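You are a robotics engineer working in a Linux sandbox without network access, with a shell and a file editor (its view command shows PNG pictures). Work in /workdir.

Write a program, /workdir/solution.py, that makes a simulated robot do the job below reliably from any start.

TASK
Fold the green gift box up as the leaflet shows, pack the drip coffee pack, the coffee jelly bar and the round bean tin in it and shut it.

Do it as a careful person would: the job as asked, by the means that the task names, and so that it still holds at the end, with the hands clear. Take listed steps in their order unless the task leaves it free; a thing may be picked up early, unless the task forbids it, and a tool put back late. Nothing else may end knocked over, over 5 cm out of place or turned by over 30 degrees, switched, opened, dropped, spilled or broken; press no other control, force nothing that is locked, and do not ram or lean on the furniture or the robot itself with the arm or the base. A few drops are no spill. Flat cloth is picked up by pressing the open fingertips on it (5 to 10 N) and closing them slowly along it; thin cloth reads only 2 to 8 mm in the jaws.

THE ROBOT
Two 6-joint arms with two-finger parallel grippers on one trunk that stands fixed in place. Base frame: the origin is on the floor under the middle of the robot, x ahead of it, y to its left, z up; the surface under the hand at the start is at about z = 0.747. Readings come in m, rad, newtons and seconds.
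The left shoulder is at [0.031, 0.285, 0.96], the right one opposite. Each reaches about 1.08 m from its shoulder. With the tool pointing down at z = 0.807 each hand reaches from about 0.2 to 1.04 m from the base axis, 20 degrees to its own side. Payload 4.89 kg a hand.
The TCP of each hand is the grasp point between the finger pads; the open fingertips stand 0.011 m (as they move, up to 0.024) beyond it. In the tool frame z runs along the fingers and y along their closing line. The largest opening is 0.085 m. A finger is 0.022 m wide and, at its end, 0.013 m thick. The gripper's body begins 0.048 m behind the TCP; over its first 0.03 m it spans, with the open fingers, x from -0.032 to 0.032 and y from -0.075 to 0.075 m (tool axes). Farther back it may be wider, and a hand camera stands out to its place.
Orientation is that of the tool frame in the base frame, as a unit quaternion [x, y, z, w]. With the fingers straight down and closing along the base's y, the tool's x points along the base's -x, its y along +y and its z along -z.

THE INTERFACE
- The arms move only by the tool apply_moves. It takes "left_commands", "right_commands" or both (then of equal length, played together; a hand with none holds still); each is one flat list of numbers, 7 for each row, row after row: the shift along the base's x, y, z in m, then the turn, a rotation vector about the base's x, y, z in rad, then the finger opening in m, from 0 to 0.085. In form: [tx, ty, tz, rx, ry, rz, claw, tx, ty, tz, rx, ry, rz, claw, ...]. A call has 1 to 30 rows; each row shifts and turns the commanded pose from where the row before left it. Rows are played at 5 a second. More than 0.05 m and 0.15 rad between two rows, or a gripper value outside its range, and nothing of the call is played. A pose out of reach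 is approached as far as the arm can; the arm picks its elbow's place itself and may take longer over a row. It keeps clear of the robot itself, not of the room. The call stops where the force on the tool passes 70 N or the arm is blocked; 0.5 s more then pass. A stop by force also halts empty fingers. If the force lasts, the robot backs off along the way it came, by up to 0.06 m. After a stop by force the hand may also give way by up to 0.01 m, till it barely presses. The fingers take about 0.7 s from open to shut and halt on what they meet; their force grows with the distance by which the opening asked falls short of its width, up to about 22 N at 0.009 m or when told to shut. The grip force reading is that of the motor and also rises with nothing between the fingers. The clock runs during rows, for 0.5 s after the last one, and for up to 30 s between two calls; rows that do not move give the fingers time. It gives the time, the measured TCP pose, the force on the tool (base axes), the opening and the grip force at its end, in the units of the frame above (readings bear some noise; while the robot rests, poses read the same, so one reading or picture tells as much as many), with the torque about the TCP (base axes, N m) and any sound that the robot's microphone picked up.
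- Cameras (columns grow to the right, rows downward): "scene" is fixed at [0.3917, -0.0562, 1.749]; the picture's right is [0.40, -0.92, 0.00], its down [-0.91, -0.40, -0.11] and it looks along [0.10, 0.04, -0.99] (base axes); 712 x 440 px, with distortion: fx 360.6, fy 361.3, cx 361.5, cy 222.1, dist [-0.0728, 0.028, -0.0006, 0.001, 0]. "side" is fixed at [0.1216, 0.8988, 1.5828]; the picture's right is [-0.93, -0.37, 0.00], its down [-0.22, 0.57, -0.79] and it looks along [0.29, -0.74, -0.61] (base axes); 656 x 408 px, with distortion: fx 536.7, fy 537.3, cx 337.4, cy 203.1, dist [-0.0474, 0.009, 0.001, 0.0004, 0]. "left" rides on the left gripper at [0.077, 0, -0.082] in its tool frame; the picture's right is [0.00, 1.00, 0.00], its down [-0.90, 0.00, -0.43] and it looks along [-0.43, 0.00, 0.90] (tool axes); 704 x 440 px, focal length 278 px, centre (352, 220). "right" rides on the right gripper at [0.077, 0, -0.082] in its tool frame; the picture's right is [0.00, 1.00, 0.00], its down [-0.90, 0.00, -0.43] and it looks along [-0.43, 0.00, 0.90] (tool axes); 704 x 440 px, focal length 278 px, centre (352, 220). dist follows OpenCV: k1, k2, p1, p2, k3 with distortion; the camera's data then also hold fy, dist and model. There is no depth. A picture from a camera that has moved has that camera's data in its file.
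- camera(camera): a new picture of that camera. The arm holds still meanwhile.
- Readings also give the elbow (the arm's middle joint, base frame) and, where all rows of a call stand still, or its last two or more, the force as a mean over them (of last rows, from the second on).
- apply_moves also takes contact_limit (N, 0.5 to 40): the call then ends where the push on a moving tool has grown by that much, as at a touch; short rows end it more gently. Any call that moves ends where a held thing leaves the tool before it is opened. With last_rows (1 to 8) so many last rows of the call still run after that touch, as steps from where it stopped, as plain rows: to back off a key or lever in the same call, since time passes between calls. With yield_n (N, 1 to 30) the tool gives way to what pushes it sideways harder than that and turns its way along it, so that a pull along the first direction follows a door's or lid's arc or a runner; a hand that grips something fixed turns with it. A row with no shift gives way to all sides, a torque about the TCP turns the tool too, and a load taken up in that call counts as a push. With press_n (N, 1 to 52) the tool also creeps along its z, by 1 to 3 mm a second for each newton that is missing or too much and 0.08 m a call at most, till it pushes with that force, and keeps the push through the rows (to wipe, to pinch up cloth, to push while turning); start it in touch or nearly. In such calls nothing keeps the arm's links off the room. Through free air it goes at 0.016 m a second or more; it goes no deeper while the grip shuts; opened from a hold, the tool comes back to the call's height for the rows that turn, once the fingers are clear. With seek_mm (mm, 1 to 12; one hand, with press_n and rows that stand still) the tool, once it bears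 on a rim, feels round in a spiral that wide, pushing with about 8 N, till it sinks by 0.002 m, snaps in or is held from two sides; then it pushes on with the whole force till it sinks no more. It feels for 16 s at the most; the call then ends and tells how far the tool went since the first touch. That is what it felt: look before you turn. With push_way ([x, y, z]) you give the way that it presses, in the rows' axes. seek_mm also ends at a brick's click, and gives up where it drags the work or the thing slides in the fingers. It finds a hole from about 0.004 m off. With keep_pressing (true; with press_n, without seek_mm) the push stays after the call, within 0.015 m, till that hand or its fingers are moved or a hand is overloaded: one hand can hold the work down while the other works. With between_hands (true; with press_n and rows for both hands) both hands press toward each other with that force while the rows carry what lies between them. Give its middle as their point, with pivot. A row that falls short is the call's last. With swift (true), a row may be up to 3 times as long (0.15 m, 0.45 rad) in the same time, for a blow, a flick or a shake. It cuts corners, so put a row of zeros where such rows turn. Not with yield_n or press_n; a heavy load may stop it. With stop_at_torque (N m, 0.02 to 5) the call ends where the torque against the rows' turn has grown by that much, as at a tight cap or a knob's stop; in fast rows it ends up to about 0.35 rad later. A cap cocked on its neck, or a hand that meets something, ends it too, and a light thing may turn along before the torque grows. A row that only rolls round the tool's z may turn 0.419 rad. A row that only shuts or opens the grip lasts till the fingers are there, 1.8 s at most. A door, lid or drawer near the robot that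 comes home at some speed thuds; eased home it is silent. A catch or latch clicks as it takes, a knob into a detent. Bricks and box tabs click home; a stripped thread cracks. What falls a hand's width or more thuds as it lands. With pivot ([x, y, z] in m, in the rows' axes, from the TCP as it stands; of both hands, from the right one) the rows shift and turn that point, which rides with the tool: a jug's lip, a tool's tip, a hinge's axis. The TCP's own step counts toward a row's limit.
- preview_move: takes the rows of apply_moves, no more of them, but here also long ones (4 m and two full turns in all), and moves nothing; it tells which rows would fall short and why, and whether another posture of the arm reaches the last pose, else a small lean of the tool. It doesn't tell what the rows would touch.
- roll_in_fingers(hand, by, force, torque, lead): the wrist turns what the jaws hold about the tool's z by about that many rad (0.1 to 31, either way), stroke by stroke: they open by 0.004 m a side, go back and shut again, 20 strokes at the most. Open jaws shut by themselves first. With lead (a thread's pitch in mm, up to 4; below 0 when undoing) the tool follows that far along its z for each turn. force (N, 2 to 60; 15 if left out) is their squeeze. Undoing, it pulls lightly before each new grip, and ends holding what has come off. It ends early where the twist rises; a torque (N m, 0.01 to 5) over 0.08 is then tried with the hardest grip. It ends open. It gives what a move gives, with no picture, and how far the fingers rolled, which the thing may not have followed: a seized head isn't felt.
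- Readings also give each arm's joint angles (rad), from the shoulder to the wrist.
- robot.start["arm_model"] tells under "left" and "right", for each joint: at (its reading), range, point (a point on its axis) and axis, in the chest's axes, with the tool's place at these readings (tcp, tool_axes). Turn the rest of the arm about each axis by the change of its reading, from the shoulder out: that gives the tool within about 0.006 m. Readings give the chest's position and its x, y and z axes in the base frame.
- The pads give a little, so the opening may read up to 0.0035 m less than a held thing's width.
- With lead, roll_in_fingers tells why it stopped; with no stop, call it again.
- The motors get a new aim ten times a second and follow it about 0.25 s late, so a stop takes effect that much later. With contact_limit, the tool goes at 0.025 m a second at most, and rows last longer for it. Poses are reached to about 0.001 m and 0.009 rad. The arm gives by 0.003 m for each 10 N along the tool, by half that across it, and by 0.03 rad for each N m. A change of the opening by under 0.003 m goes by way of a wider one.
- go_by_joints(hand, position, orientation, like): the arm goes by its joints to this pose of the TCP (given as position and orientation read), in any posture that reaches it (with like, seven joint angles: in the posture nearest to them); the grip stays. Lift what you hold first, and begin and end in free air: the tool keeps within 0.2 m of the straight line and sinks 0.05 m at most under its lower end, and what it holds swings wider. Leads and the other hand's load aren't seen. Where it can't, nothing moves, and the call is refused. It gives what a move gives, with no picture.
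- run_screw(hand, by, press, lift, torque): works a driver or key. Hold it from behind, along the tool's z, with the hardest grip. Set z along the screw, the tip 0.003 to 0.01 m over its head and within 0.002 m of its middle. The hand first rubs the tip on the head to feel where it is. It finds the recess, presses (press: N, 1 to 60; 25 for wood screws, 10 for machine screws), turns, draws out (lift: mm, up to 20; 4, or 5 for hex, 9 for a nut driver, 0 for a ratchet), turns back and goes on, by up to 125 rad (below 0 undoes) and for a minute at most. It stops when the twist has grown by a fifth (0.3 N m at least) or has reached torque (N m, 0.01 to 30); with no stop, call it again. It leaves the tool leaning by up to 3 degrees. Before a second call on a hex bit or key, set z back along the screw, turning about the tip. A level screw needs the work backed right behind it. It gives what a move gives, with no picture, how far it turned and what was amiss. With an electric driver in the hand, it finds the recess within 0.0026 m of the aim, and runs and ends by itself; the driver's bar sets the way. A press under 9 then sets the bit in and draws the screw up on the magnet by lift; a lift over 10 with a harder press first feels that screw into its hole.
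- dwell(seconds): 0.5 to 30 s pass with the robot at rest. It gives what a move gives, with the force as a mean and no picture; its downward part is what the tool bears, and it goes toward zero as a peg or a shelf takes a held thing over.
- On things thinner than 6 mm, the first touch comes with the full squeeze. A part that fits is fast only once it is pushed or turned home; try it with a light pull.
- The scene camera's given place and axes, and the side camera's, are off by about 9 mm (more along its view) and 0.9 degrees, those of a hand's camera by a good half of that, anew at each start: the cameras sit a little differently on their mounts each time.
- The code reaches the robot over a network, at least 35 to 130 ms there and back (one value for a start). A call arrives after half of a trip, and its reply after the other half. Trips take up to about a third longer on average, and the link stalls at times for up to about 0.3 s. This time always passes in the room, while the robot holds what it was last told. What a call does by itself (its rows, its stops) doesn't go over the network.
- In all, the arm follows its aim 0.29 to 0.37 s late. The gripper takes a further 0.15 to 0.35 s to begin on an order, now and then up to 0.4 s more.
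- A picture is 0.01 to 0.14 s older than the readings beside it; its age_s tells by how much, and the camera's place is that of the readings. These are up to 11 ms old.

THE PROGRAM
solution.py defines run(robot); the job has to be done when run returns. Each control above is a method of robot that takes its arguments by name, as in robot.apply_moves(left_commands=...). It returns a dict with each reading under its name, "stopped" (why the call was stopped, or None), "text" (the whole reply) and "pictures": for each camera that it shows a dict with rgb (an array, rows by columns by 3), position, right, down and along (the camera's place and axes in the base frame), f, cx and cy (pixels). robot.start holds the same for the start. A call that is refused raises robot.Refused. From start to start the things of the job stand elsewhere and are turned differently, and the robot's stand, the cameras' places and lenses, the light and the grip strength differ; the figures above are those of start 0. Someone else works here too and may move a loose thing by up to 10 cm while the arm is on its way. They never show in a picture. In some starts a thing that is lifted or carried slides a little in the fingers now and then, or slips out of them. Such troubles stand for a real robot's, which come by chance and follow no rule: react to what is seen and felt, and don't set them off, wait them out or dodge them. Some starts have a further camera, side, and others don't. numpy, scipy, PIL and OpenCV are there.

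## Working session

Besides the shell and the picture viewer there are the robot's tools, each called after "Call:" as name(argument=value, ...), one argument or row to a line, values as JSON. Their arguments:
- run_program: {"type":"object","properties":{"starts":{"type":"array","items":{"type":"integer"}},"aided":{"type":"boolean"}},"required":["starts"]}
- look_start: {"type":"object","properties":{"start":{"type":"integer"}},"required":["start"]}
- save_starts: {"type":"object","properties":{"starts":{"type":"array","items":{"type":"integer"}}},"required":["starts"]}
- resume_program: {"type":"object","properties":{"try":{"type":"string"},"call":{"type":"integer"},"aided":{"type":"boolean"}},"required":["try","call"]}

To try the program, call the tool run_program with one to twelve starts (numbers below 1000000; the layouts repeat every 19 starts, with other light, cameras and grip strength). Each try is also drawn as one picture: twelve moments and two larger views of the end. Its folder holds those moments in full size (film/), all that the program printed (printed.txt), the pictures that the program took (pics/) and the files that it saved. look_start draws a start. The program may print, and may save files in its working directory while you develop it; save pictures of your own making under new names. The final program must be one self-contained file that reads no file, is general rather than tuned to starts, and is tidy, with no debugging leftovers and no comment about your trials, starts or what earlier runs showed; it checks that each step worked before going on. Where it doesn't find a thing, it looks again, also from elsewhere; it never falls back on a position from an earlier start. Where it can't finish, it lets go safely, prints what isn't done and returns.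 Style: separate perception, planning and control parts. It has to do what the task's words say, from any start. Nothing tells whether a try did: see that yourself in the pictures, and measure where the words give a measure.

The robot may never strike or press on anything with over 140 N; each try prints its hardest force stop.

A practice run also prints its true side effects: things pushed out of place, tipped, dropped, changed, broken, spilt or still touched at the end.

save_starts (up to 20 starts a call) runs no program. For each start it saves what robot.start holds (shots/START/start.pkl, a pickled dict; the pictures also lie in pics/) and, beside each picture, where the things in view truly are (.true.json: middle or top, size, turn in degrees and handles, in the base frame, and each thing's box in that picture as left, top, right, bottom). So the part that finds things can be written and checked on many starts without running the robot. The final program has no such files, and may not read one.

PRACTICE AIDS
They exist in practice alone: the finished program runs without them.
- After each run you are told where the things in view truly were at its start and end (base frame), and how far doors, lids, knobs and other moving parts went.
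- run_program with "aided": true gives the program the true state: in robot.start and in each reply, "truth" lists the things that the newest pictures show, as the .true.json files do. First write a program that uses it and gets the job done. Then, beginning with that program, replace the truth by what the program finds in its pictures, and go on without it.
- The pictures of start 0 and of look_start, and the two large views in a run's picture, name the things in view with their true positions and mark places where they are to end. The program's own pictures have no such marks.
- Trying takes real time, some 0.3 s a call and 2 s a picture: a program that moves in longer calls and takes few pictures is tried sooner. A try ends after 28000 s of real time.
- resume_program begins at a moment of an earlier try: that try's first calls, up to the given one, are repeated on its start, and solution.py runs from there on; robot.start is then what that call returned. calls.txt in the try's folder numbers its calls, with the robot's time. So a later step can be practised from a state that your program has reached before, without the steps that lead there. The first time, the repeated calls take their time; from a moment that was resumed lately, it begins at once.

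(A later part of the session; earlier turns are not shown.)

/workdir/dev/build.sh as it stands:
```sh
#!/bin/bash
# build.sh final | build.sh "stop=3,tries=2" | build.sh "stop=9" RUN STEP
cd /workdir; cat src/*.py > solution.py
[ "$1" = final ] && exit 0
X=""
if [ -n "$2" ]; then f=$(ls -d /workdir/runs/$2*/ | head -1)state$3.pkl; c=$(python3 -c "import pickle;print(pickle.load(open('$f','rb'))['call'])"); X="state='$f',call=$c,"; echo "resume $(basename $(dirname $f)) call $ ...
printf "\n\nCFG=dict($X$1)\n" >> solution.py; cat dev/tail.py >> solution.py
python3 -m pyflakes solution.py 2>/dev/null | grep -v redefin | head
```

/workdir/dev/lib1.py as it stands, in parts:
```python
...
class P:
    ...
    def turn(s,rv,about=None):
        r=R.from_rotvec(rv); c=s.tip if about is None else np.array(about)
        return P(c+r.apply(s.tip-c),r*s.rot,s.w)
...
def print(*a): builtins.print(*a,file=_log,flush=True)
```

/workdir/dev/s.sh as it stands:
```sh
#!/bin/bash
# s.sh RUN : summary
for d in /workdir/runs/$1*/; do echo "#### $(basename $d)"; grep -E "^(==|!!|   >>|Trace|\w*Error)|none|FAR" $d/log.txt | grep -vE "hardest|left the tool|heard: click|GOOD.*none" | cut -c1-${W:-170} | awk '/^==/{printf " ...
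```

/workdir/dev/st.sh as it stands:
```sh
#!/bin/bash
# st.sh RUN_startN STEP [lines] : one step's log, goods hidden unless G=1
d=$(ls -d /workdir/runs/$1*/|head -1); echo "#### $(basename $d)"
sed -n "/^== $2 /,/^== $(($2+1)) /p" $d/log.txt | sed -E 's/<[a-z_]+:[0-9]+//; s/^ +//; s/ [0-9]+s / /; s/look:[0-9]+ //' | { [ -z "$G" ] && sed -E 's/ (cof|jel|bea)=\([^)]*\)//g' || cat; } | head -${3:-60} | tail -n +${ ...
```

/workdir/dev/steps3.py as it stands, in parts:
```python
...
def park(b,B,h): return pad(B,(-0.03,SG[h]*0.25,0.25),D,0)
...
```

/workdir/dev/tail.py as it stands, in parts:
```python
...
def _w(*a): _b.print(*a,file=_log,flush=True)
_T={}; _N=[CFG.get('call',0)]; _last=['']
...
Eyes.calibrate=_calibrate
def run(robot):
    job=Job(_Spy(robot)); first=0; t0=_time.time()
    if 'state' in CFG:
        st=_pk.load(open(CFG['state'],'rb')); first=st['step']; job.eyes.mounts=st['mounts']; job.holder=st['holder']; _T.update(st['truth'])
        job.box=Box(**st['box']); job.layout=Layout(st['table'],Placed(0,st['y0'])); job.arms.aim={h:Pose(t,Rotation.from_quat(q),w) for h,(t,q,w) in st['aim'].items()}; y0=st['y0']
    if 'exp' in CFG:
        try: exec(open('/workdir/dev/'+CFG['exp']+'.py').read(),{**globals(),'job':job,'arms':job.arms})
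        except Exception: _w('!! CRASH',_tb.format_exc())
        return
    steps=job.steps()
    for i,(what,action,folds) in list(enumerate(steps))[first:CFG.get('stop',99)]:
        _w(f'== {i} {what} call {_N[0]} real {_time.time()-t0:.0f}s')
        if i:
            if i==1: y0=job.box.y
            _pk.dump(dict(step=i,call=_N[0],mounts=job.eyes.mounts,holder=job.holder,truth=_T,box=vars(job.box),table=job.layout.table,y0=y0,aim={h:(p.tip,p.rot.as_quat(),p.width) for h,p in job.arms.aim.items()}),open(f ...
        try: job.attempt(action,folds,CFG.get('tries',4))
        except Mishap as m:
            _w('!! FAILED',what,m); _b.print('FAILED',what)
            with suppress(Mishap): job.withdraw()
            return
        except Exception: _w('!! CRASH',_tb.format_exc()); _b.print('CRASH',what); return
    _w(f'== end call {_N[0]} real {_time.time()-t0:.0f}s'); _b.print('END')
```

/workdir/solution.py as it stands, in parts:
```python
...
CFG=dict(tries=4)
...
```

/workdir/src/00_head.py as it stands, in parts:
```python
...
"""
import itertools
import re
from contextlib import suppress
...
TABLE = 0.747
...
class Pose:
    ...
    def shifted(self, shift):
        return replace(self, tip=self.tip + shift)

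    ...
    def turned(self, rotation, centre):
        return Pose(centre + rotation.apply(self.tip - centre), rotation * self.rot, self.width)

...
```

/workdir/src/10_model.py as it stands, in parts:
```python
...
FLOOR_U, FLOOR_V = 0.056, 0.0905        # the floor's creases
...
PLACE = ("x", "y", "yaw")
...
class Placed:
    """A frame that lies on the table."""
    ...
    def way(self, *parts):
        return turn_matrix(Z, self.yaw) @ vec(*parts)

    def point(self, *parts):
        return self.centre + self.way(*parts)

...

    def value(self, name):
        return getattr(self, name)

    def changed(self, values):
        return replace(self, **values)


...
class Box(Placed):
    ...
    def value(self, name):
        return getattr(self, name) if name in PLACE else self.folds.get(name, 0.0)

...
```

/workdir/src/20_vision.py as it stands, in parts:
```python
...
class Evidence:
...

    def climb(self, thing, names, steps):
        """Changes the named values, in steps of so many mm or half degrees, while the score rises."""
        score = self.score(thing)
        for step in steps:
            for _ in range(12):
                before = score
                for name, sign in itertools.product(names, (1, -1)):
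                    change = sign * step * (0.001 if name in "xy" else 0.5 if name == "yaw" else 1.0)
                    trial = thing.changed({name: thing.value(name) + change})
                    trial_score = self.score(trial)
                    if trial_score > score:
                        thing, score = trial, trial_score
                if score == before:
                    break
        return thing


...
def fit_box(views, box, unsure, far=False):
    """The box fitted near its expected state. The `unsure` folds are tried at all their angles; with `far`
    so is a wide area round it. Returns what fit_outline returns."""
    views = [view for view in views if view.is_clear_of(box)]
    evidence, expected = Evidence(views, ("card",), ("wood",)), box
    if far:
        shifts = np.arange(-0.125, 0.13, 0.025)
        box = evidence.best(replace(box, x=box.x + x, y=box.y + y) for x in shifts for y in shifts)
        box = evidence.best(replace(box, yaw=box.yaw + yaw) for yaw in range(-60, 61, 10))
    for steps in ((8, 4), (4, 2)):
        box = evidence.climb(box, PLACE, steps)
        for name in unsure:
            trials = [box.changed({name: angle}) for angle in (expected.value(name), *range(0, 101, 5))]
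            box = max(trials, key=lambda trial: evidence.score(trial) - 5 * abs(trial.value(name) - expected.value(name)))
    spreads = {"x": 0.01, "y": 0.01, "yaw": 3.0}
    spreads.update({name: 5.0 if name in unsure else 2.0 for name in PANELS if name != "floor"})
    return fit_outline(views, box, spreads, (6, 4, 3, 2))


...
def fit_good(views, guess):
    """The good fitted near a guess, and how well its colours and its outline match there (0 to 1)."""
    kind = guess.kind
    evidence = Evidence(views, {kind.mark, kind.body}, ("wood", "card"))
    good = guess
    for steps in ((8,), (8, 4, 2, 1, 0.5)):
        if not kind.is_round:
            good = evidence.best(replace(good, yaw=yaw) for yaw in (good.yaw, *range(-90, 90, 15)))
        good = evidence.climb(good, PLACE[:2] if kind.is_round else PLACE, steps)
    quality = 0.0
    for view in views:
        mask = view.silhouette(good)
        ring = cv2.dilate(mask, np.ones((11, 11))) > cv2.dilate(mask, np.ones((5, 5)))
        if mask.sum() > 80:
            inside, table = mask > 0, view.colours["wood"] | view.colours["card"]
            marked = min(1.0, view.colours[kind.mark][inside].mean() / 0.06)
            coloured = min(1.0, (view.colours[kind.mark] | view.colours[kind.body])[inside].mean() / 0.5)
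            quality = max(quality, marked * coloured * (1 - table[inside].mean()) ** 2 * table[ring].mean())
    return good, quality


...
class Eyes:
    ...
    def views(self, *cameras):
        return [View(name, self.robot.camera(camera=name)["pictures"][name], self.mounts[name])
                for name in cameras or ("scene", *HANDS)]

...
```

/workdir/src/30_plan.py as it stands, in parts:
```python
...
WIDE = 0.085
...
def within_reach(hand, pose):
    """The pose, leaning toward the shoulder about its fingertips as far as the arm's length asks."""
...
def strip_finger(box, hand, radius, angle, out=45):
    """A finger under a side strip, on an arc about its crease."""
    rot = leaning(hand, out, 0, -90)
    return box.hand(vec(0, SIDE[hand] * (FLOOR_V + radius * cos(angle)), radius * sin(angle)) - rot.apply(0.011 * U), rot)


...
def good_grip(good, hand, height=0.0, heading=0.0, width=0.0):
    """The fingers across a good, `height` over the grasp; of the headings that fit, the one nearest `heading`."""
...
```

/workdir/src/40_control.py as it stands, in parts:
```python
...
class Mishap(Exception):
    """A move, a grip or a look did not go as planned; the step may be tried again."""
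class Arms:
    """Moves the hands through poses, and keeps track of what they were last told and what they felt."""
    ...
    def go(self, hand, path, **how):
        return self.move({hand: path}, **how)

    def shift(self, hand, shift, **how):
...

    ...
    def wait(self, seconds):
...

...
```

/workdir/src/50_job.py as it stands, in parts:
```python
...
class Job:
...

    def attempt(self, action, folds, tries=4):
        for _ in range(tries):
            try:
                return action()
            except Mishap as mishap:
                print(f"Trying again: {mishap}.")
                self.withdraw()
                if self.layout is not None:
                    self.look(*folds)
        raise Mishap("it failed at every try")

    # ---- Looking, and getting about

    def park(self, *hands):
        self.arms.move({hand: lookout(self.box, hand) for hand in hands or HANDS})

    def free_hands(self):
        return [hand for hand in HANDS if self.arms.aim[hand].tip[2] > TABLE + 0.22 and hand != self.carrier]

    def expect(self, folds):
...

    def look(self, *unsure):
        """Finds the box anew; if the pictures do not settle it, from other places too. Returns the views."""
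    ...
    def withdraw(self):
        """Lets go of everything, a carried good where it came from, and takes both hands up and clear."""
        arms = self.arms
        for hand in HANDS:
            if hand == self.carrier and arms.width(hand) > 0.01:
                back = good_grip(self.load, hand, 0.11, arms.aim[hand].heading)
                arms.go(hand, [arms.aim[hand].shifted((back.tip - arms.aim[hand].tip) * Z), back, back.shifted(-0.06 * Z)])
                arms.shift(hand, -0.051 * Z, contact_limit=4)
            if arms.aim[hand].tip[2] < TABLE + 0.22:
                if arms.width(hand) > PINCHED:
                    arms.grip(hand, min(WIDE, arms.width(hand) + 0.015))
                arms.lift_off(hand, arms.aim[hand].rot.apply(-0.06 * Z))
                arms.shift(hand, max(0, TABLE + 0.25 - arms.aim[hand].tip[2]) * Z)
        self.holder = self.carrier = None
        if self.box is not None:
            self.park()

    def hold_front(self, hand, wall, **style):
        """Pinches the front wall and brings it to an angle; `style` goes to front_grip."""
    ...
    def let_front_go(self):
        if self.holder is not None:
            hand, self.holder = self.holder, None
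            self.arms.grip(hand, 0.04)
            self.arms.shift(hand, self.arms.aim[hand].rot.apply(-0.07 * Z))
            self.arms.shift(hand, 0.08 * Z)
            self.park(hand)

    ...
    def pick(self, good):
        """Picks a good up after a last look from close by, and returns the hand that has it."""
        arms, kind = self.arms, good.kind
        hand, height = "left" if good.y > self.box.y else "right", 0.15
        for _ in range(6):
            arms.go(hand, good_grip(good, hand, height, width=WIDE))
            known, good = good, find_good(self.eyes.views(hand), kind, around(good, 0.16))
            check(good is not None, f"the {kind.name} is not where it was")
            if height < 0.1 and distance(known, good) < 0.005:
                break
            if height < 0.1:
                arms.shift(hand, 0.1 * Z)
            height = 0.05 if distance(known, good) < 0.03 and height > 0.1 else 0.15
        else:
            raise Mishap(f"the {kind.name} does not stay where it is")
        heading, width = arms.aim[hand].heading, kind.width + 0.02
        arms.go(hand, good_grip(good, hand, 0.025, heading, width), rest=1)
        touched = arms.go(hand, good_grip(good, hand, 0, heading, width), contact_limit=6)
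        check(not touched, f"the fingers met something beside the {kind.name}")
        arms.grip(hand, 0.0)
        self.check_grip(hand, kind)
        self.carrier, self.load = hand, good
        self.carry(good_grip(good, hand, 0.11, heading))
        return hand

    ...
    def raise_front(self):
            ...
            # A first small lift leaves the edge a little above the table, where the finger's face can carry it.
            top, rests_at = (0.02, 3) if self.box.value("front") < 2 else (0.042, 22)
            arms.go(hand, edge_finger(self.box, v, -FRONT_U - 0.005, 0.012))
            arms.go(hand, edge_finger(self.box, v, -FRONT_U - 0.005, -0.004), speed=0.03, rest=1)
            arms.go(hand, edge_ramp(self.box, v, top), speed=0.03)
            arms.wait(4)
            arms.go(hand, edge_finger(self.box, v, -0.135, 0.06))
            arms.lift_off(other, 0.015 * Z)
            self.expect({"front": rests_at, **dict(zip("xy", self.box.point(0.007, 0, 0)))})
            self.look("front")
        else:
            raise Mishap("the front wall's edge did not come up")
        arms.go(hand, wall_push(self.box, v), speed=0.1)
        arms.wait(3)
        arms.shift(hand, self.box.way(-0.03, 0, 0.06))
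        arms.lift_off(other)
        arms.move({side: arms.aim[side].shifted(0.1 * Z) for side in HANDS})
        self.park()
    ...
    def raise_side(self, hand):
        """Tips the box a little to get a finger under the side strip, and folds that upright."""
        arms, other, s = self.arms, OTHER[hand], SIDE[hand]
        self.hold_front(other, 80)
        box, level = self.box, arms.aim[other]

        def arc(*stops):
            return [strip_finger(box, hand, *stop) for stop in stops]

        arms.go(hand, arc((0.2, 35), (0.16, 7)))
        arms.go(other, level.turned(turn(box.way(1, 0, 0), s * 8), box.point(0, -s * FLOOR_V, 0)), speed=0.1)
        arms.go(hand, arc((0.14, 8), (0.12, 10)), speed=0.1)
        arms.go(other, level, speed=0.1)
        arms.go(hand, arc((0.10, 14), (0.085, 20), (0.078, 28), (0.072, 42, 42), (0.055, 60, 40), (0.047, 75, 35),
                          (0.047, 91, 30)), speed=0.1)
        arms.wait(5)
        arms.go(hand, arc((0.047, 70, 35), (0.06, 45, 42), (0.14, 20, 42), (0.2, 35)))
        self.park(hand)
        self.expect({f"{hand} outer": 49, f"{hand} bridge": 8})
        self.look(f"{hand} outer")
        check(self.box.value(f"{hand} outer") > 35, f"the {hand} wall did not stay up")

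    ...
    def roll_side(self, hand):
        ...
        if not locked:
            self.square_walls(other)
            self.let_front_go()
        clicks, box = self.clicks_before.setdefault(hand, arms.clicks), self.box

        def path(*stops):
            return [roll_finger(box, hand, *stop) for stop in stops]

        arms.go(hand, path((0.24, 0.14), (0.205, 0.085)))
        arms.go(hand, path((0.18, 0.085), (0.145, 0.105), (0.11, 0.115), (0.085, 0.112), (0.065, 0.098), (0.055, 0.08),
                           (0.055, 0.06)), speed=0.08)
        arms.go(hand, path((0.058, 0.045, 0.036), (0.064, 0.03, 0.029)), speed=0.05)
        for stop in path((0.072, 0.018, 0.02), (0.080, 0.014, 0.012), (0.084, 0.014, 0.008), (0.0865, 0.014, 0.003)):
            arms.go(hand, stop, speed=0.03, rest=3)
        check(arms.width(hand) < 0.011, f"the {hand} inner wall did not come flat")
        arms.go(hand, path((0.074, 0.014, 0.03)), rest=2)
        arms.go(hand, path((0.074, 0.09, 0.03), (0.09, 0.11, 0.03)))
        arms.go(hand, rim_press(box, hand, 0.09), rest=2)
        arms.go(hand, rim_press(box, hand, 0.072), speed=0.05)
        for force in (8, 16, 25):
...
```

```bash
cd /workdir; python3 - <<'E'
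def sub(p, pairs):
    s=open(p).read()
    for a,b in pairs:
        assert s.count(a)==1,(p,a,s.count(a)); s=s.replace(a,b)
    open(p,'w').write(s)
s=open('src/20_vision.py').read()
old=s[s.index('    def climb('):s.index('                    trial_score = self.score(trial)')]
sub('src/20_vision.py',[(old,'''    def climb(self, thing, steps):
        """Shifts a thing along its own axes and turns it, by so many mm or half degrees, while the score rises."""
        score = self.score(thing)
        for step in steps:
            for _ in range(12):
                before = score
                for u, v, swing in step * np.vstack([np.eye(3), -np.eye(3)]):
                    trial = Placed.moved(thing, u / 1000, v / 1000, swing / 2)
'''.replace('Placed.moved(thing, ','thing.moved(')),
('evidence.climb(box, PLACE, steps)','evidence.climb(box, steps)'),
('evidence.climb(good, PLACE[:2] if kind.is_round else PLACE, steps)','evidence.climb(good, steps)')])
sub('src/10_model.py',[('''    def value(self, name):
        return getattr(self, name)

    def changed(self, values):
        return replace(self, **values)
''','''    def moved(self, u, v, swing=0.0):
        x, y, _ = self.point(u, v, 0)
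        return replace(self, x=x, y=y, yaw=self.yaw + swing)
''')])
sub('src/00_head.py',[('import itertools\n','')])
s=open('src/50_job.py').read()
old=s[s.index('    def attempt('):s.index('    # ---- Looking, and getting about')]
sub('src/50_job.py',[(old,'''    def attempt(self, action, folds, tries=4):
        for tried in range(tries):
            try:
                if tried:
                    self.withdraw()
                if tried and self.layout is not None:
                    self.look(*folds)
                return action()
            except Mishap as mishap:
                print(f"Trouble: {mishap}.")
        raise Mishap("it failed at every try")

'''),
('''                arms.shift(hand, max(0, TABLE + 0.25 - arms.aim[hand].tip[2]) * Z)
''','''                arms.go(hand, within_reach(hand, arms.aim[hand].shifted(max(0, TABLE + 0.25 - arms.aim[hand].tip[2]) * Z)))
'''),
('''                arms.shift(hand, 0.1 * Z)
            height''','''                arms.go(hand, good_grip(known, hand, 0.15, width=WIDE))
            height'''),
('''            self.expect({"front": rests_at, **dict(zip("xy", self.box.point(0.007, 0, 0)))})
''','''            self.box = self.box.moved(0.007, 0).changed({"front": rests_at})
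'''),
('''        arms.go(hand, arc((0.10, 14), (0.085, 20), (0.078, 28), (0.072, 42, 42), (0.055, 60, 40), (0.047, 75, 35),
                          (0.047, 91, 30)), speed=0.1)
        arms.wait(5)
        arms.go(hand, arc((0.047, 70, 35), (0.06, 45, 42), (0.14, 20, 42), (0.2, 35)))
''','''        # The finger keeps far out until the strip's free end has swung clear of the gripper's body.
        rise = arc((0.10, 14), (0.087, 20), (0.08, 28), (0.076, 42), (0.074, 58), (0.066, 69), (0.054, 79), (0.047, 91, 38))
        arms.go(hand, rise, speed=0.1)
        arms.wait(5)
        arms.go(hand, rise[-2:2:-1] + arc((0.14, 20), (0.2, 35)))
''')])
E
grep -n "itertools\|\.value(\|\.changed(" src/*.py | grep -v "box\.\|Box" | head -20; python3 dev/dry.py 2>&1 | tail -3; dev/build.sh "tries=2,stop=11" 050_start33 8
```

```text
src/10_model.py:113:            fold = turn_matrix(axis, self.value(name))
src/20_vision.py:222:            box = max(trials, key=lambda trial: evidence.score(trial) - 5 * abs(trial.value(name) - expected.value(name)))
16 near 0.45 goal (0.56,0.07) moved [] {}
17 near 0.46 goal (0.56,0.07) moved [] {}
18 near 0.40 goal (0.51,0.07) moved [] {}
resume 050_start33 call 236
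```

Call:
resume_program(
  try="050_start33",
  call=236,
  aided=true,
)

```text
start 33: the program ran to its end; ended at 564 s after 129 calls; force stops 0; side effects: none; picture: runs/051_start33/film.png
truly, at the start (base frame, m): green gift box middle [0.748, -0.01, 0.748], turned -36.0 degrees; drip coffee pack middle [0.669, 0.207, 0.758], turned 22.0 degrees; green gift box inside top [0.75, -0.007, 0.749], turned -36.0 degrees; coffee jelly bar middle [0.822, 0.326, 0.757], turned -119.0 degrees; round bean tin middle [0.707, -0.296, 0.758], turned -104.0 degrees; green gift box front wall middle [0.696, -0.081, 0.748], turned to 0.0 degrees (shut 90.0, open 0.0); green gift box left lid wing middle [0.765, 0.194, 0.748], turned to 0.0 degrees (shut 90.0, open 0.0); green gift box right front ear middle [0.788, -0.147, 0.748], turned to -0.0 degrees (shut 90.0, open 0.0); green gift box left back ear middle [0.707, 0.126, 0.748], turned to 0.0 degrees (shut 90.0, open 0.0); green gift box left inner wall middle [0.593, 0.102, 0.748], turned to -0.0 degrees (shut 90.0, open 0.0); green gift box left front ear middle [0.605, -0.013, 0.748], turned to -0.0 degrees (shut 90.0, open 0.0); green gift box left wall top middle [0.621, 0.082, 0.748], turned to -0.0 degrees (shut 90.0, open 0.0); green gift box left outer wall middle [0.648, 0.062, 0.748], turned to -0.0 degrees (shut 90.0, open 0.0); green gift box lid middle [0.851, 0.131, 0.748], turned to -0.0 degrees (shut 90.0, open 0.0); green gift box right outer wall middle [0.847, -0.083, 0.748], turned to -0.0 degrees (shut 90.0, open 0.0); green gift box tuck flap middle [0.9, 0.198, 0.748], turned to -0.0 degrees (shut 90.0, open 0.0)
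truly, at the end (base frame, m): green gift box middle [0.626, 0.06, 0.748], turned -89.0 degrees; drip coffee pack middle [0.669, 0.415, 0.758], turned 0.0 degrees; green gift box inside top [0.63, 0.06, 0.749], turned -89.0 degrees; coffee jelly bar middle [0.818, 0.384, 0.757], turned 180.0 degrees; round bean tin middle [0.707, -0.296, 0.758], turned -104.0 degrees; green gift box left lid wing middle [0.687, 0.167, 0.868], turned to 0.2 degrees (shut 90.0, open 0.0); green gift box right lid wing middle [0.691, -0.046, 0.868], turned to -1.2 degrees (shut 90.0, open 0.0); green gift box right inner wall middle [0.628, -0.117, 0.781], turned to -44.4 degrees (shut 90.0, open 0.0); green gift box right wall top middle [0.628, -0.084, 0.788], turned to -6.1 degrees (shut 90.0, open 0.0); green gift box tuck flap middle [0.693, 0.061, 0.95], turned to 0.2 degrees (shut 90.0, open 0.0); green gift box left wall top middle [0.624, 0.149, 0.812], turned to 88.8 degrees (shut 90.0, open 0.0); green gift box left outer wall middle [0.624, 0.151, 0.78], turned to 89.6 degrees (shut 90.0, open 0.0); green gift box right outer wall middle [0.627, -0.057, 0.767], turned to 36.8 degrees (shut 90.0, open 0.0); green gift box left inner wall middle [0.624, 0.146, 0.781], turned to 90.5 degrees (shut 90.0, open 0.0); green gift box right back ear middle [0.66, -0.032, 0.78], turned to 81.8 degrees (shut 90.0, open 0.0); green gift box left back ear middle [0.657, 0.149, 0.78], turned to 89.5 degrees (shut 90.0, open 0.0)
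truly, parts that move: green gift box front wall turns from 90 (shut) to 0 (open) degrees: 0 at the start, -24 to 136.5 on the way, 90.5 at the end; green gift box left lid wing turns from 90 (shut) to 0 (open) degrees: 0 at the start, 0 to 0.2 on the way, 0.2 at the end; green gift box right front ear turns from 90 (shut) to 0 (open) degrees: -0 at the start, -0 to 170.1 on the way, 91.7 at the end; green gift box left back ear turns from 90 (shut) to 0 (open) degrees: 0 at the start, 0 to 136.7 on the way, 89.5 at the end; green gift box left inner wall turns from 90 (shut) to 0 (open) degrees: -0 at the start, -0 to 102.7 on the way, 90.5 at the end; green gift box left front ear turns from 90 (shut) to 0 (open) degrees: -0 at the start, -0 to 131.4 on the way, 89.5 at the end; green gift box left wall top turns from 90 (shut) to 0 (open) degrees: -0 at the start, -0.1 to 103.3 on the way, 88.8 at the end; green gift box left outer wall turns from 90 (shut) to 0 (open) degrees: -0 at the start, -0.6 to 90.4 on the way, 89.6 at the end
FAILED roll the right wall over
```

```bash
cd /workdir; dev/s.sh 051; dev/st.sh 051_start33 8 40 | tail -12; dev/build.sh "tries=2,stop=14" 050_start24 13
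```

```text
#### 051_start33
8@236 9@261 10@298 
!! Trouble: the right tabs did not click home.
!! Trouble: the right tabs did not click home.
!! FAILED roll the right wall over it failed at every try

247 hold_front:1150 L[0,0,0]w1.9 x=623
LOOK 250 ag0.97 d0.3 e(-0.2,0.4,-0.0) 
251 raise_side:1378 R[0,0,-1]w0.1 
252 raise_side:1379 L[-1,0,0]w1.9 y=62 tilt=8 lo=45
253 raise_side:1380 R[0,0,0]w0.1 
254 raise_side:1381 L[0,0,0]w1.9 y=60 tilt=0 ro=9 rb=5 ri=4
255 raise_side:1384 R[3,-9,4]w0.1 y=63 fr=78 rfe=170 ro=115 rbe=137 rb=-3 ri=-95
256 raise_side:1385  ro=117
257 raise_side:1386 R[0,0,0]w0.1 y=60 fr=80 rfe=100 ro=64 rb=-8 ba=57 ri=-51
258 park:1086 R[0,1,0]w84.6 rbe=81
LOOK 261 ag0.89 d0.4 e(-0.4,0.4,-0.3) rfe=81/100 ro=39/64 rb=7/-8 ri=-1/-51
== 9 roll the left wall over call 261 real 53s
resume 050_start24 call 318
```

```bash
cd /workdir; cat > dev/e1.py <<'E'
hand='right'; other='left'; s=-1
job.hold_front(other,80)
box, level = job.box, arms.aim[other]
def arc(*stops): return [strip_finger(box, hand, *stop) for stop in stops]
arms.go(hand, arc((0.2, 35), (0.16, 7)))
arms.go(other, level.turned(turn(box.way(1, 0, 0), s * 8), box.point(0, -s * FLOOR_V, 0)), speed=0.1)
arms.go(hand, arc((0.14, 8), (0.12, 10)), speed=0.1)
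arms.go(other, level, speed=0.1)
for st in ((0.11,12),(0.10, 14),(0.093,17), (0.087, 20),(0.083,24), (0.08, 28),(0.078,35), (0.076, 42),(0.075,50), (0.074, 58)):
    arms.go(hand, arc(st), speed=0.1)
    job.eyes.views('right')
    _w('AT',st,{k:_T[k]['now'] for k in ('right outer','right bridge','right inner')})
E
dev/build.sh "exp='e1'" 050_start33 8
```

```text
resume 050_start33 call 236
```

Call:
resume_program(
  try="050_start33",
  call=236,
  aided=true,
)

```text
start 33: the program ran to its end; ended at 404 s after 38 calls; force stops 0; side effects: gift front is still touched; gift right inner is still touched; picture: runs/052_start33/film.png
truly, at the start (base frame, m): green gift box middle [0.748, -0.01, 0.748], turned -36.0 degrees; drip coffee pack middle [0.669, 0.207, 0.758], turned 22.0 degrees; green gift box inside top [0.75, -0.007, 0.749], turned -36.0 degrees; coffee jelly bar middle [0.822, 0.326, 0.757], turned -119.0 degrees; round bean tin middle [0.707, -0.296, 0.758], turned -104.0 degrees; green gift box front wall middle [0.696, -0.081, 0.748], turned to 0.0 degrees (shut 90.0, open 0.0); green gift box left lid wing middle [0.765, 0.194, 0.748], turned to 0.0 degrees (shut 90.0, open 0.0); green gift box right front ear middle [0.788, -0.147, 0.748], turned to -0.0 degrees (shut 90.0, open 0.0); green gift box left back ear middle [0.707, 0.126, 0.748], turned to 0.0 degrees (shut 90.0, open 0.0); green gift box left inner wall middle [0.593, 0.102, 0.748], turned to -0.0 degrees (shut 90.0, open 0.0); green gift box left front ear middle [0.605, -0.013, 0.748], turned to -0.0 degrees (shut 90.0, open 0.0); green gift box left wall top middle [0.621, 0.082, 0.748], turned to -0.0 degrees (shut 90.0, open 0.0); green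 gift box left outer wall middle [0.648, 0.062, 0.748], turned to -0.0 degrees (shut 90.0, open 0.0); green gift box lid middle [0.851, 0.131, 0.748], turned to -0.0 degrees (shut 90.0, open 0.0); green gift box right outer wall middle [0.847, -0.083, 0.748], turned to -0.0 degrees (shut 90.0, open 0.0); green gift box tuck flap middle [0.9, 0.198, 0.748], turned to -0.0 degrees (shut 90.0, open 0.0)
truly, at the end (base frame, m): green gift box middle [0.624, 0.061, 0.748], turned -90.0 degrees; drip coffee pack middle [0.669, 0.415, 0.758], turned 0.0 degrees; green gift box inside top [0.628, 0.061, 0.749], turned -90.0 degrees; coffee jelly bar middle [0.818, 0.384, 0.757], turned 180.0 degrees; round bean tin middle [0.707, -0.296, 0.758], turned -104.0 degrees; green gift box right inner wall middle [0.625, -0.069, 0.828], turned to -33.3 degrees (shut 90.0, open 0.0); green gift box front wall middle [0.562, 0.061, 0.78], turned to 80.0 degrees (shut 90.0, open 0.0); green gift box left front ear middle [0.586, 0.155, 0.783], turned to 77.1 degrees (shut 90.0, open 0.0); green gift box right wall top middle [0.625, -0.039, 0.814], turned to -25.4 degrees (shut 90.0, open 0.0); green gift box right outer wall middle [0.625, -0.034, 0.78], turned to 82.8 degrees (shut 90.0, open 0.0); green gift box right front ear middle [0.588, -0.029, 0.782], turned to 87.9 degrees (shut 90.0, open 0.0); green gift box right back ear middle [0.671, -0.029, 0.786], turned to 86.2 degrees (shut 90.0, open 0.0); green gift box left outer wall middle [0.623, 0.175, 0.771], turned to 43.9 degrees (shut 90.0, open 0.0); green gift box left wall top middle [0.623, 0.2, 0.795], turned to 7.4 degrees (shut 90.0, open 0.0); green gift box left back ear middle [0.67, 0.155, 0.786], turned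 to 79.0 degrees (shut 90.0, open 0.0); green gift box right lid wing middle [0.731, -0.045, 0.857], turned to 0.1 degrees (shut 90.0, open 0.0)
truly, parts that move: green gift box front wall turns from 90 (shut) to 0 (open) degrees: 0 at the start, 0 to 81 on the way, 80 at the end; green gift box left lid wing turns from 90 (shut) to 0 (open) degrees: 0 at the start, 0 to 0.2 on the way, 0.2 at the end; green gift box right front ear turns from 90 (shut) to 0 (open) degrees: -0 at the start, -0 to 87.9 on the way, 87.9 at the end; green gift box left back ear turns from 90 (shut) to 0 (open) degrees: 0 at the start, 0 to 79.2 on the way, 79 at the end; green gift box left inner wall turns from 90 (shut) to 0 (open) degrees: -0 at the start, -0 to 2.9 on the way, 2.9 at the end; green gift box left front ear turns from 90 (shut) to 0 (open) degrees: -0 at the start, -0 to 78.3 on the way, 77.1 at the end; green gift box left wall top turns from 90 (shut) to 0 (open) degrees: -0 at the start, -0 to 7.4 on the way, 7.4 at the end; green gift box left outer wall turns from 90 (shut) to 0 (open) degrees: -0 at the start, -0 to 46.7 on the way, 43.9 at the end
```

```bash
cd /workdir; tail -22 runs/052_start33/log.txt | cut -c1-150; ls runs/052_start33/pics | grep png | tail -11
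```

```text
  253 392s  R[0,0,-1]w0.1 
  254 393s  L[0,0,0]w2.1 tilt=0 ro=10 rb=5 ri=4
  255 394s  R[0,-1,-1]w0.1 ro=12 rb=7 ri=6
AT (0.11, 12) {'right outer': 11.8, 'right bridge': 7.0, 'right inner': 6.5}
  257 395s  R[0,-1,-1]w0.1 ro=14 rb=9 ri=8
AT (0.1, 14) {'right outer': 14.2, 'right bridge': 8.6, 'right inner': 8.0}
  259 396s  R[0,-1,0]w0.1 ro=17
AT (0.093, 17) {'right outer': 16.9, 'right bridge': 9.8, 'right inner': 9.2}
  261 397s  R[0,-4,1]w0.1 ro=13 rb=17 ri=15
AT (0.087, 20) {'right outer': 13.1, 'right bridge': 17.0, 'right inner': 15.2}
  263 398s  R[1,-10,3]w0.1 y=64 ro=17 ri=12
AT (0.083, 24) {'right outer': 17.4, 'right bridge': 17.0, 'right inner': 11.7}
  265 399s  R[1,-14,5]w0.1 ro=22 ri=8
AT (0.08, 28) {'right outer': 22.0, 'right bridge': 16.6, 'right inner': 7.9}
  267 400s  R[2,-15,9]w0.1 y=66 ro=31 rb=12 ri=4
AT (0.078, 35) {'right outer': 30.9, 'right bridge': 12.2, 'right inner': 3.5}
  269 401s  R[0,-17,12]w0.1 ro=40 rb=7 ri=-1
AT (0.076, 42) {'right outer': 40.3, 'right bridge': 6.7, 'right inner': -0.6}
  271 403s  R[3,-14,16]w0.1 ro=51 rb=0 ri=-4
AT (0.075, 50) {'right outer': 50.7, 'right bridge': -0.3, 'right inner': -4.4}
  273 404s  R[0,-2,2]w0.1 y=61 rfe=88 ro=83 rbe=86 rb=-25 ri=-33
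AT (0.074, 58) {'right outer': 82.8, 'right bridge': -25.4, 'right inner': -33.3}
289_right.png
295_right.png
297_right.png
299_right.png
301_right.png
303_right.png
305_right.png
307_right.png
309_right.png
311_right.png
313_right.png
```

```bash
cd /workdir; python3 - <<'E'
s=open('dev/e1.py').read()
a=s.index('for st in'); b=s.index(':\n',a)
s=s[:a]+'for st in ((0.11,15),(0.107,25),(0.105,35),(0.103,45),(0.097,52),(0.09,58),(0.08,64),(0.07,70),(0.054,79),(0.047,91,38))'+s[b:]
s=s.replace("    job.eyes.views('right')\n","    job.eyes.views('scene')\n")
s+='''arms.wait(5)
arms.go(hand, arc((0.054,79),(0.07,70),(0.09,58),(0.105,40),(0.14,20),(0.2,35)))
job.park(hand)
job.expect({f"{hand} outer": 49, f"{hand} bridge": 2})
job.look(f"{hand} outer")
'''
open('dev/e1.py','w').write(s)
E
dev/build.sh "exp='e1'" 050_start33 8
```

```text
resume 050_start33 call 236
```

Call:
resume_program(
  try="050_start33",
  call=236,
  aided=true,
)

```text
start 33: the program ran to its end; ended at 415 s after 44 calls; force stops 0; side effects: gift front is still touched; picture: runs/053_start33/film.png
truly, at the start (base frame, m): green gift box middle [0.748, -0.01, 0.748], turned -36.0 degrees; drip coffee pack middle [0.669, 0.207, 0.758], turned 22.0 degrees; green gift box inside top [0.75, -0.007, 0.749], turned -36.0 degrees; coffee jelly bar middle [0.822, 0.326, 0.757], turned -119.0 degrees; round bean tin middle [0.707, -0.296, 0.758], turned -104.0 degrees; green gift box front wall middle [0.696, -0.081, 0.748], turned to 0.0 degrees (shut 90.0, open 0.0); green gift box left lid wing middle [0.765, 0.194, 0.748], turned to 0.0 degrees (shut 90.0, open 0.0); green gift box right front ear middle [0.788, -0.147, 0.748], turned to -0.0 degrees (shut 90.0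, open 0.0); green gift box left back ear middle [0.707, 0.126, 0.748], turned to 0.0 degrees (shut 90.0, open 0.0); green gift box left inner wall middle [0.593, 0.102, 0.748], turned to -0.0 degrees (shut 90.0, open 0.0); green gift box left front ear middle [0.605, -0.013, 0.748], turned to -0.0 degrees (shut 90.0, open 0.0); green gift box left wall top middle [0.621, 0.082, 0.748], turned to -0.0 degrees (shut 90.0, open 0.0); green gift box left outer wall middle [0.648, 0.062, 0.748], turned to -0.0 degrees (shut 90.0, open 0.0); green gift box lid middle [0.851, 0.131, 0.748], turned to -0.0 degrees (shut 90.0, open 0.0); green gift box right outer wall middle [0.847, -0.083, 0.748], turned to -0.0 degrees (shut 90.0, open 0.0); green gift box tuck flap middle [0.9, 0.198, 0.748], turned to -0.0 degrees (shut 90.0, open 0.0)
truly, at the end (base frame, m): green gift box middle [0.623, 0.06, 0.748], turned -90.0 degrees; drip coffee pack middle [0.669, 0.415, 0.758], turned 0.0 degrees; green gift box inside top [0.627, 0.06, 0.749], turned -90.0 degrees; coffee jelly bar middle [0.818, 0.384, 0.757], turned 180.0 degrees; round bean tin middle [0.707, -0.296, 0.758], turned -104.0 degrees; green gift box front wall middle [0.562, 0.06, 0.78], turned to 79.9 degrees (shut 90.0, open 0.0); green gift box left front ear middle [0.586, 0.154, 0.783], turned to 77.1 degrees (shut 90.0, open 0.0); green gift box left outer wall middle [0.623, 0.174, 0.771], turned to 44.5 degrees (shut 90.0, open 0.0); green gift box left wall top middle [0.623, 0.198, 0.795], turned to 7.4 degrees (shut 90.0, open 0.0); green gift box left back ear middle [0.67, 0.153, 0.786], turned to 79.0 degrees (shut 90.0, open 0.0); green gift box left inner wall middle [0.623, 0.218, 0.823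], turned to 2.9 degrees (shut 90.0, open 0.0); green gift box back wall middle [0.693, 0.06, 0.777], turned to 65.3 degrees (shut 90.0, open 0.0); green gift box right front ear middle [0.586, -0.033, 0.783], turned to 79.5 degrees (shut 90.0, open 0.0); green gift box right outer wall middle [0.624, -0.052, 0.772], turned to 47.9 degrees (shut 90.0, open 0.0); green gift box right back ear middle [0.67, -0.033, 0.786], turned to 79.1 degrees (shut 90.0, open 0.0); green gift box lid middle [0.73, 0.06, 0.856], turned to -0.2 degrees (shut 90.0, open 0.0)
truly, parts that move: green gift box front wall turns from 90 (shut) to 0 (open) degrees: 0 at the start, 0 to 80.9 on the way, 79.9 at the end; green gift box left lid wing turns from 90 (shut) to 0 (open) degrees: 0 at the start, 0 to 0.2 on the way, 0.2 at the end; green gift box right front ear turns from 90 (shut) to 0 (open) degrees: -0 at the start, -0 to 89.4 on the way, 79.5 at the end; green gift box left back ear turns from 90 (shut) to 0 (open) degrees: 0 at the start, 0 to 79.2 on the way, 79 at the end; green gift box left inner wall turns from 90 (shut) to 0 (open) degrees: -0 at the start, -0 to 2.9 on the way, 2.9 at the end; green gift box left front ear turns from 90 (shut) to 0 (open) degrees: -0 at the start, -0 to 78.4 on the way, 77.1 at the end; green gift box left wall top turns from 90 (shut) to 0 (open) degrees: -0 at the start, -0 to 7.4 on the way, 7.4 at the end; green gift box left outer wall turns from 90 (shut) to 0 (open) degrees: -0 at the start, -0 to 46.7 on the way, 44.5 at the end
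```

```bash
cd /workdir; tail -26 runs/053_start33/log.txt | cut -c1-150
```

```text
  253 392s  R[0,0,-1]w0.0 
  254 393s  L[0,0,0]w2.1 y=60 tilt=0 ro=10 rb=5 ri=4
  255 394s  R[0,-1,0]w0.0 ro=13 rb=8 ri=7
AT (0.11, 15) {'right outer': 13.3, 'right bridge': 8.0, 'right inner': 7.4}
  257 395s  R[1,0,-1]w0.0 ro=20 ri=9
AT (0.107, 25) {'right outer': 20.4, 'right bridge': 9.4, 'right inner': 8.7}
  259 396s  R[0,-2,-1]w0.0 ro=30
AT (0.105, 35) {'right outer': 29.8, 'right bridge': 9.0, 'right inner': 8.2}
  261 397s  R[0,0,0]w0.0 ro=40
AT (0.103, 45) {'right outer': 40.3, 'right bridge': 8.4, 'right inner': 7.6}
  263 398s  R[0,0,0]w0.0 ro=49 ri=7
AT (0.097, 52) {'right outer': 48.7, 'right bridge': 7.2, 'right inner': 6.6}
  265 399s  R[-1,-1,0]w0.0 rfe=81 ro=56 rb=6
AT (0.09, 58) {'right outer': 55.8, 'right bridge': 6.2, 'right inner': 5.5}
  267 400s  R[0,-1,1]w0.0 rfe=83 ro=63 ri=4
AT (0.08, 64) {'right outer': 63.3, 'right bridge': 4.8, 'right inner': 4.0}
  269 401s  R[0,-1,0]w0.0 rfe=85 ro=70 rb=3 ri=2
AT (0.07, 70) {'right outer': 70.4, 'right bridge': 3.1, 'right inner': 2.1}
  271 402s  R[0,0,0]w0.0 rfe=87 ro=78 rbe=84 rb=0
AT (0.054, 79) {'right outer': 78.2, 'right bridge': -0.5, 'right inner': 0.9}
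  273 403s  R[0,-1,0]w0.0 rfe=89 ro=89 rbe=89
AT (0.047, 91, 38) {'right outer': 89.4, 'right bridge': -0.4, 'right inner': 0.8}
  275 409s   
  276 411s  R[0,0,1]w0.0 rfe=80 ro=48
  277 415s park:1086 R[0,0,0]w84.8 rbe=79
LOOK 280 look:1104 ag0.98 d0.4 e(-0.1,0.3,0.2) ro=47/48
```

```bash
cd /workdir; cat > dev/ed.py <<'E'
def sub(p, pairs):
    p='/workdir/src/'+p; s=open(p).read()
    for a,b in pairs:
        assert s.count(a)==1,(p,a,s.count(a)); s=s.replace(a,b)
    open(p,'w').write(s)
def between(p,a,b):
    s=open('/workdir/src/'+p).read(); i=s.index(a); return s[i:s.index(b,i)]
E
python3 - <<'E'
import sys; sys.path.insert(0,'/workdir/dev')
from ed import *
sub('50_job.py',[(between('50_job.py',"        # The finger keeps far out until","        self.park(hand)"),
'''        # The finger keeps near the strip's free end until that is steeper than the hand, or it jams on a knuckle.
        rise = arc((0.11, 15), (0.107, 25), (0.104, 42), (0.09, 58), (0.07, 70), (0.054, 79), (0.047, 91, 38))
        arms.go(hand, rise, speed=0.1)
        arms.wait(5)
        arms.go(hand, rise[-2:1:-1] + arc((0.14, 20), (0.2, 35)))
'''),
('''self.expect({f"{hand} outer": 49, f"{hand} bridge": 8})''','''self.expect({f"{hand} outer": 48})'''),
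(between('50_job.py',"        arms.go(hand, path((0.24, 0.14), (0.205, 0.085)))","        arms.go(hand, path((0.058, 0.045"),
'''        arms.go(hand, path((0.24, 0.14), (0.21, 0.075)))
        arms.go(hand, path((0.18, 0.078), (0.145, 0.102), (0.11, 0.115), (0.085, 0.112), (0.065, 0.098), (0.055, 0.08),
                           (0.055, 0.06)), speed=0.08)
''')])
E
python3 - <<'E'
p='/workdir/dev/tail.py'; s=open(p).read()
s=s.replace("def run(robot):\n",'''if CFG.get('split'):
    _mv=Arms.move
    def _move(s,paths,**k):
        global MOST_ROWS
        low=min(p.tip[2] for h,path in paths.items() for p in (path if isinstance(path,list) else [path])+[s.aim[h]])
        MOST_ROWS=CFG['split'] if low<TABLE+0.2 and not({'press_n','contact_limit'}&set(k)) else 30
        return _mv(s,paths,**k)
    Arms.move=_move
def run(robot):
''')
open(p,'w').write(s)
E
dev/build.sh "tries=3,split=2"
```

```text
(no output)
```

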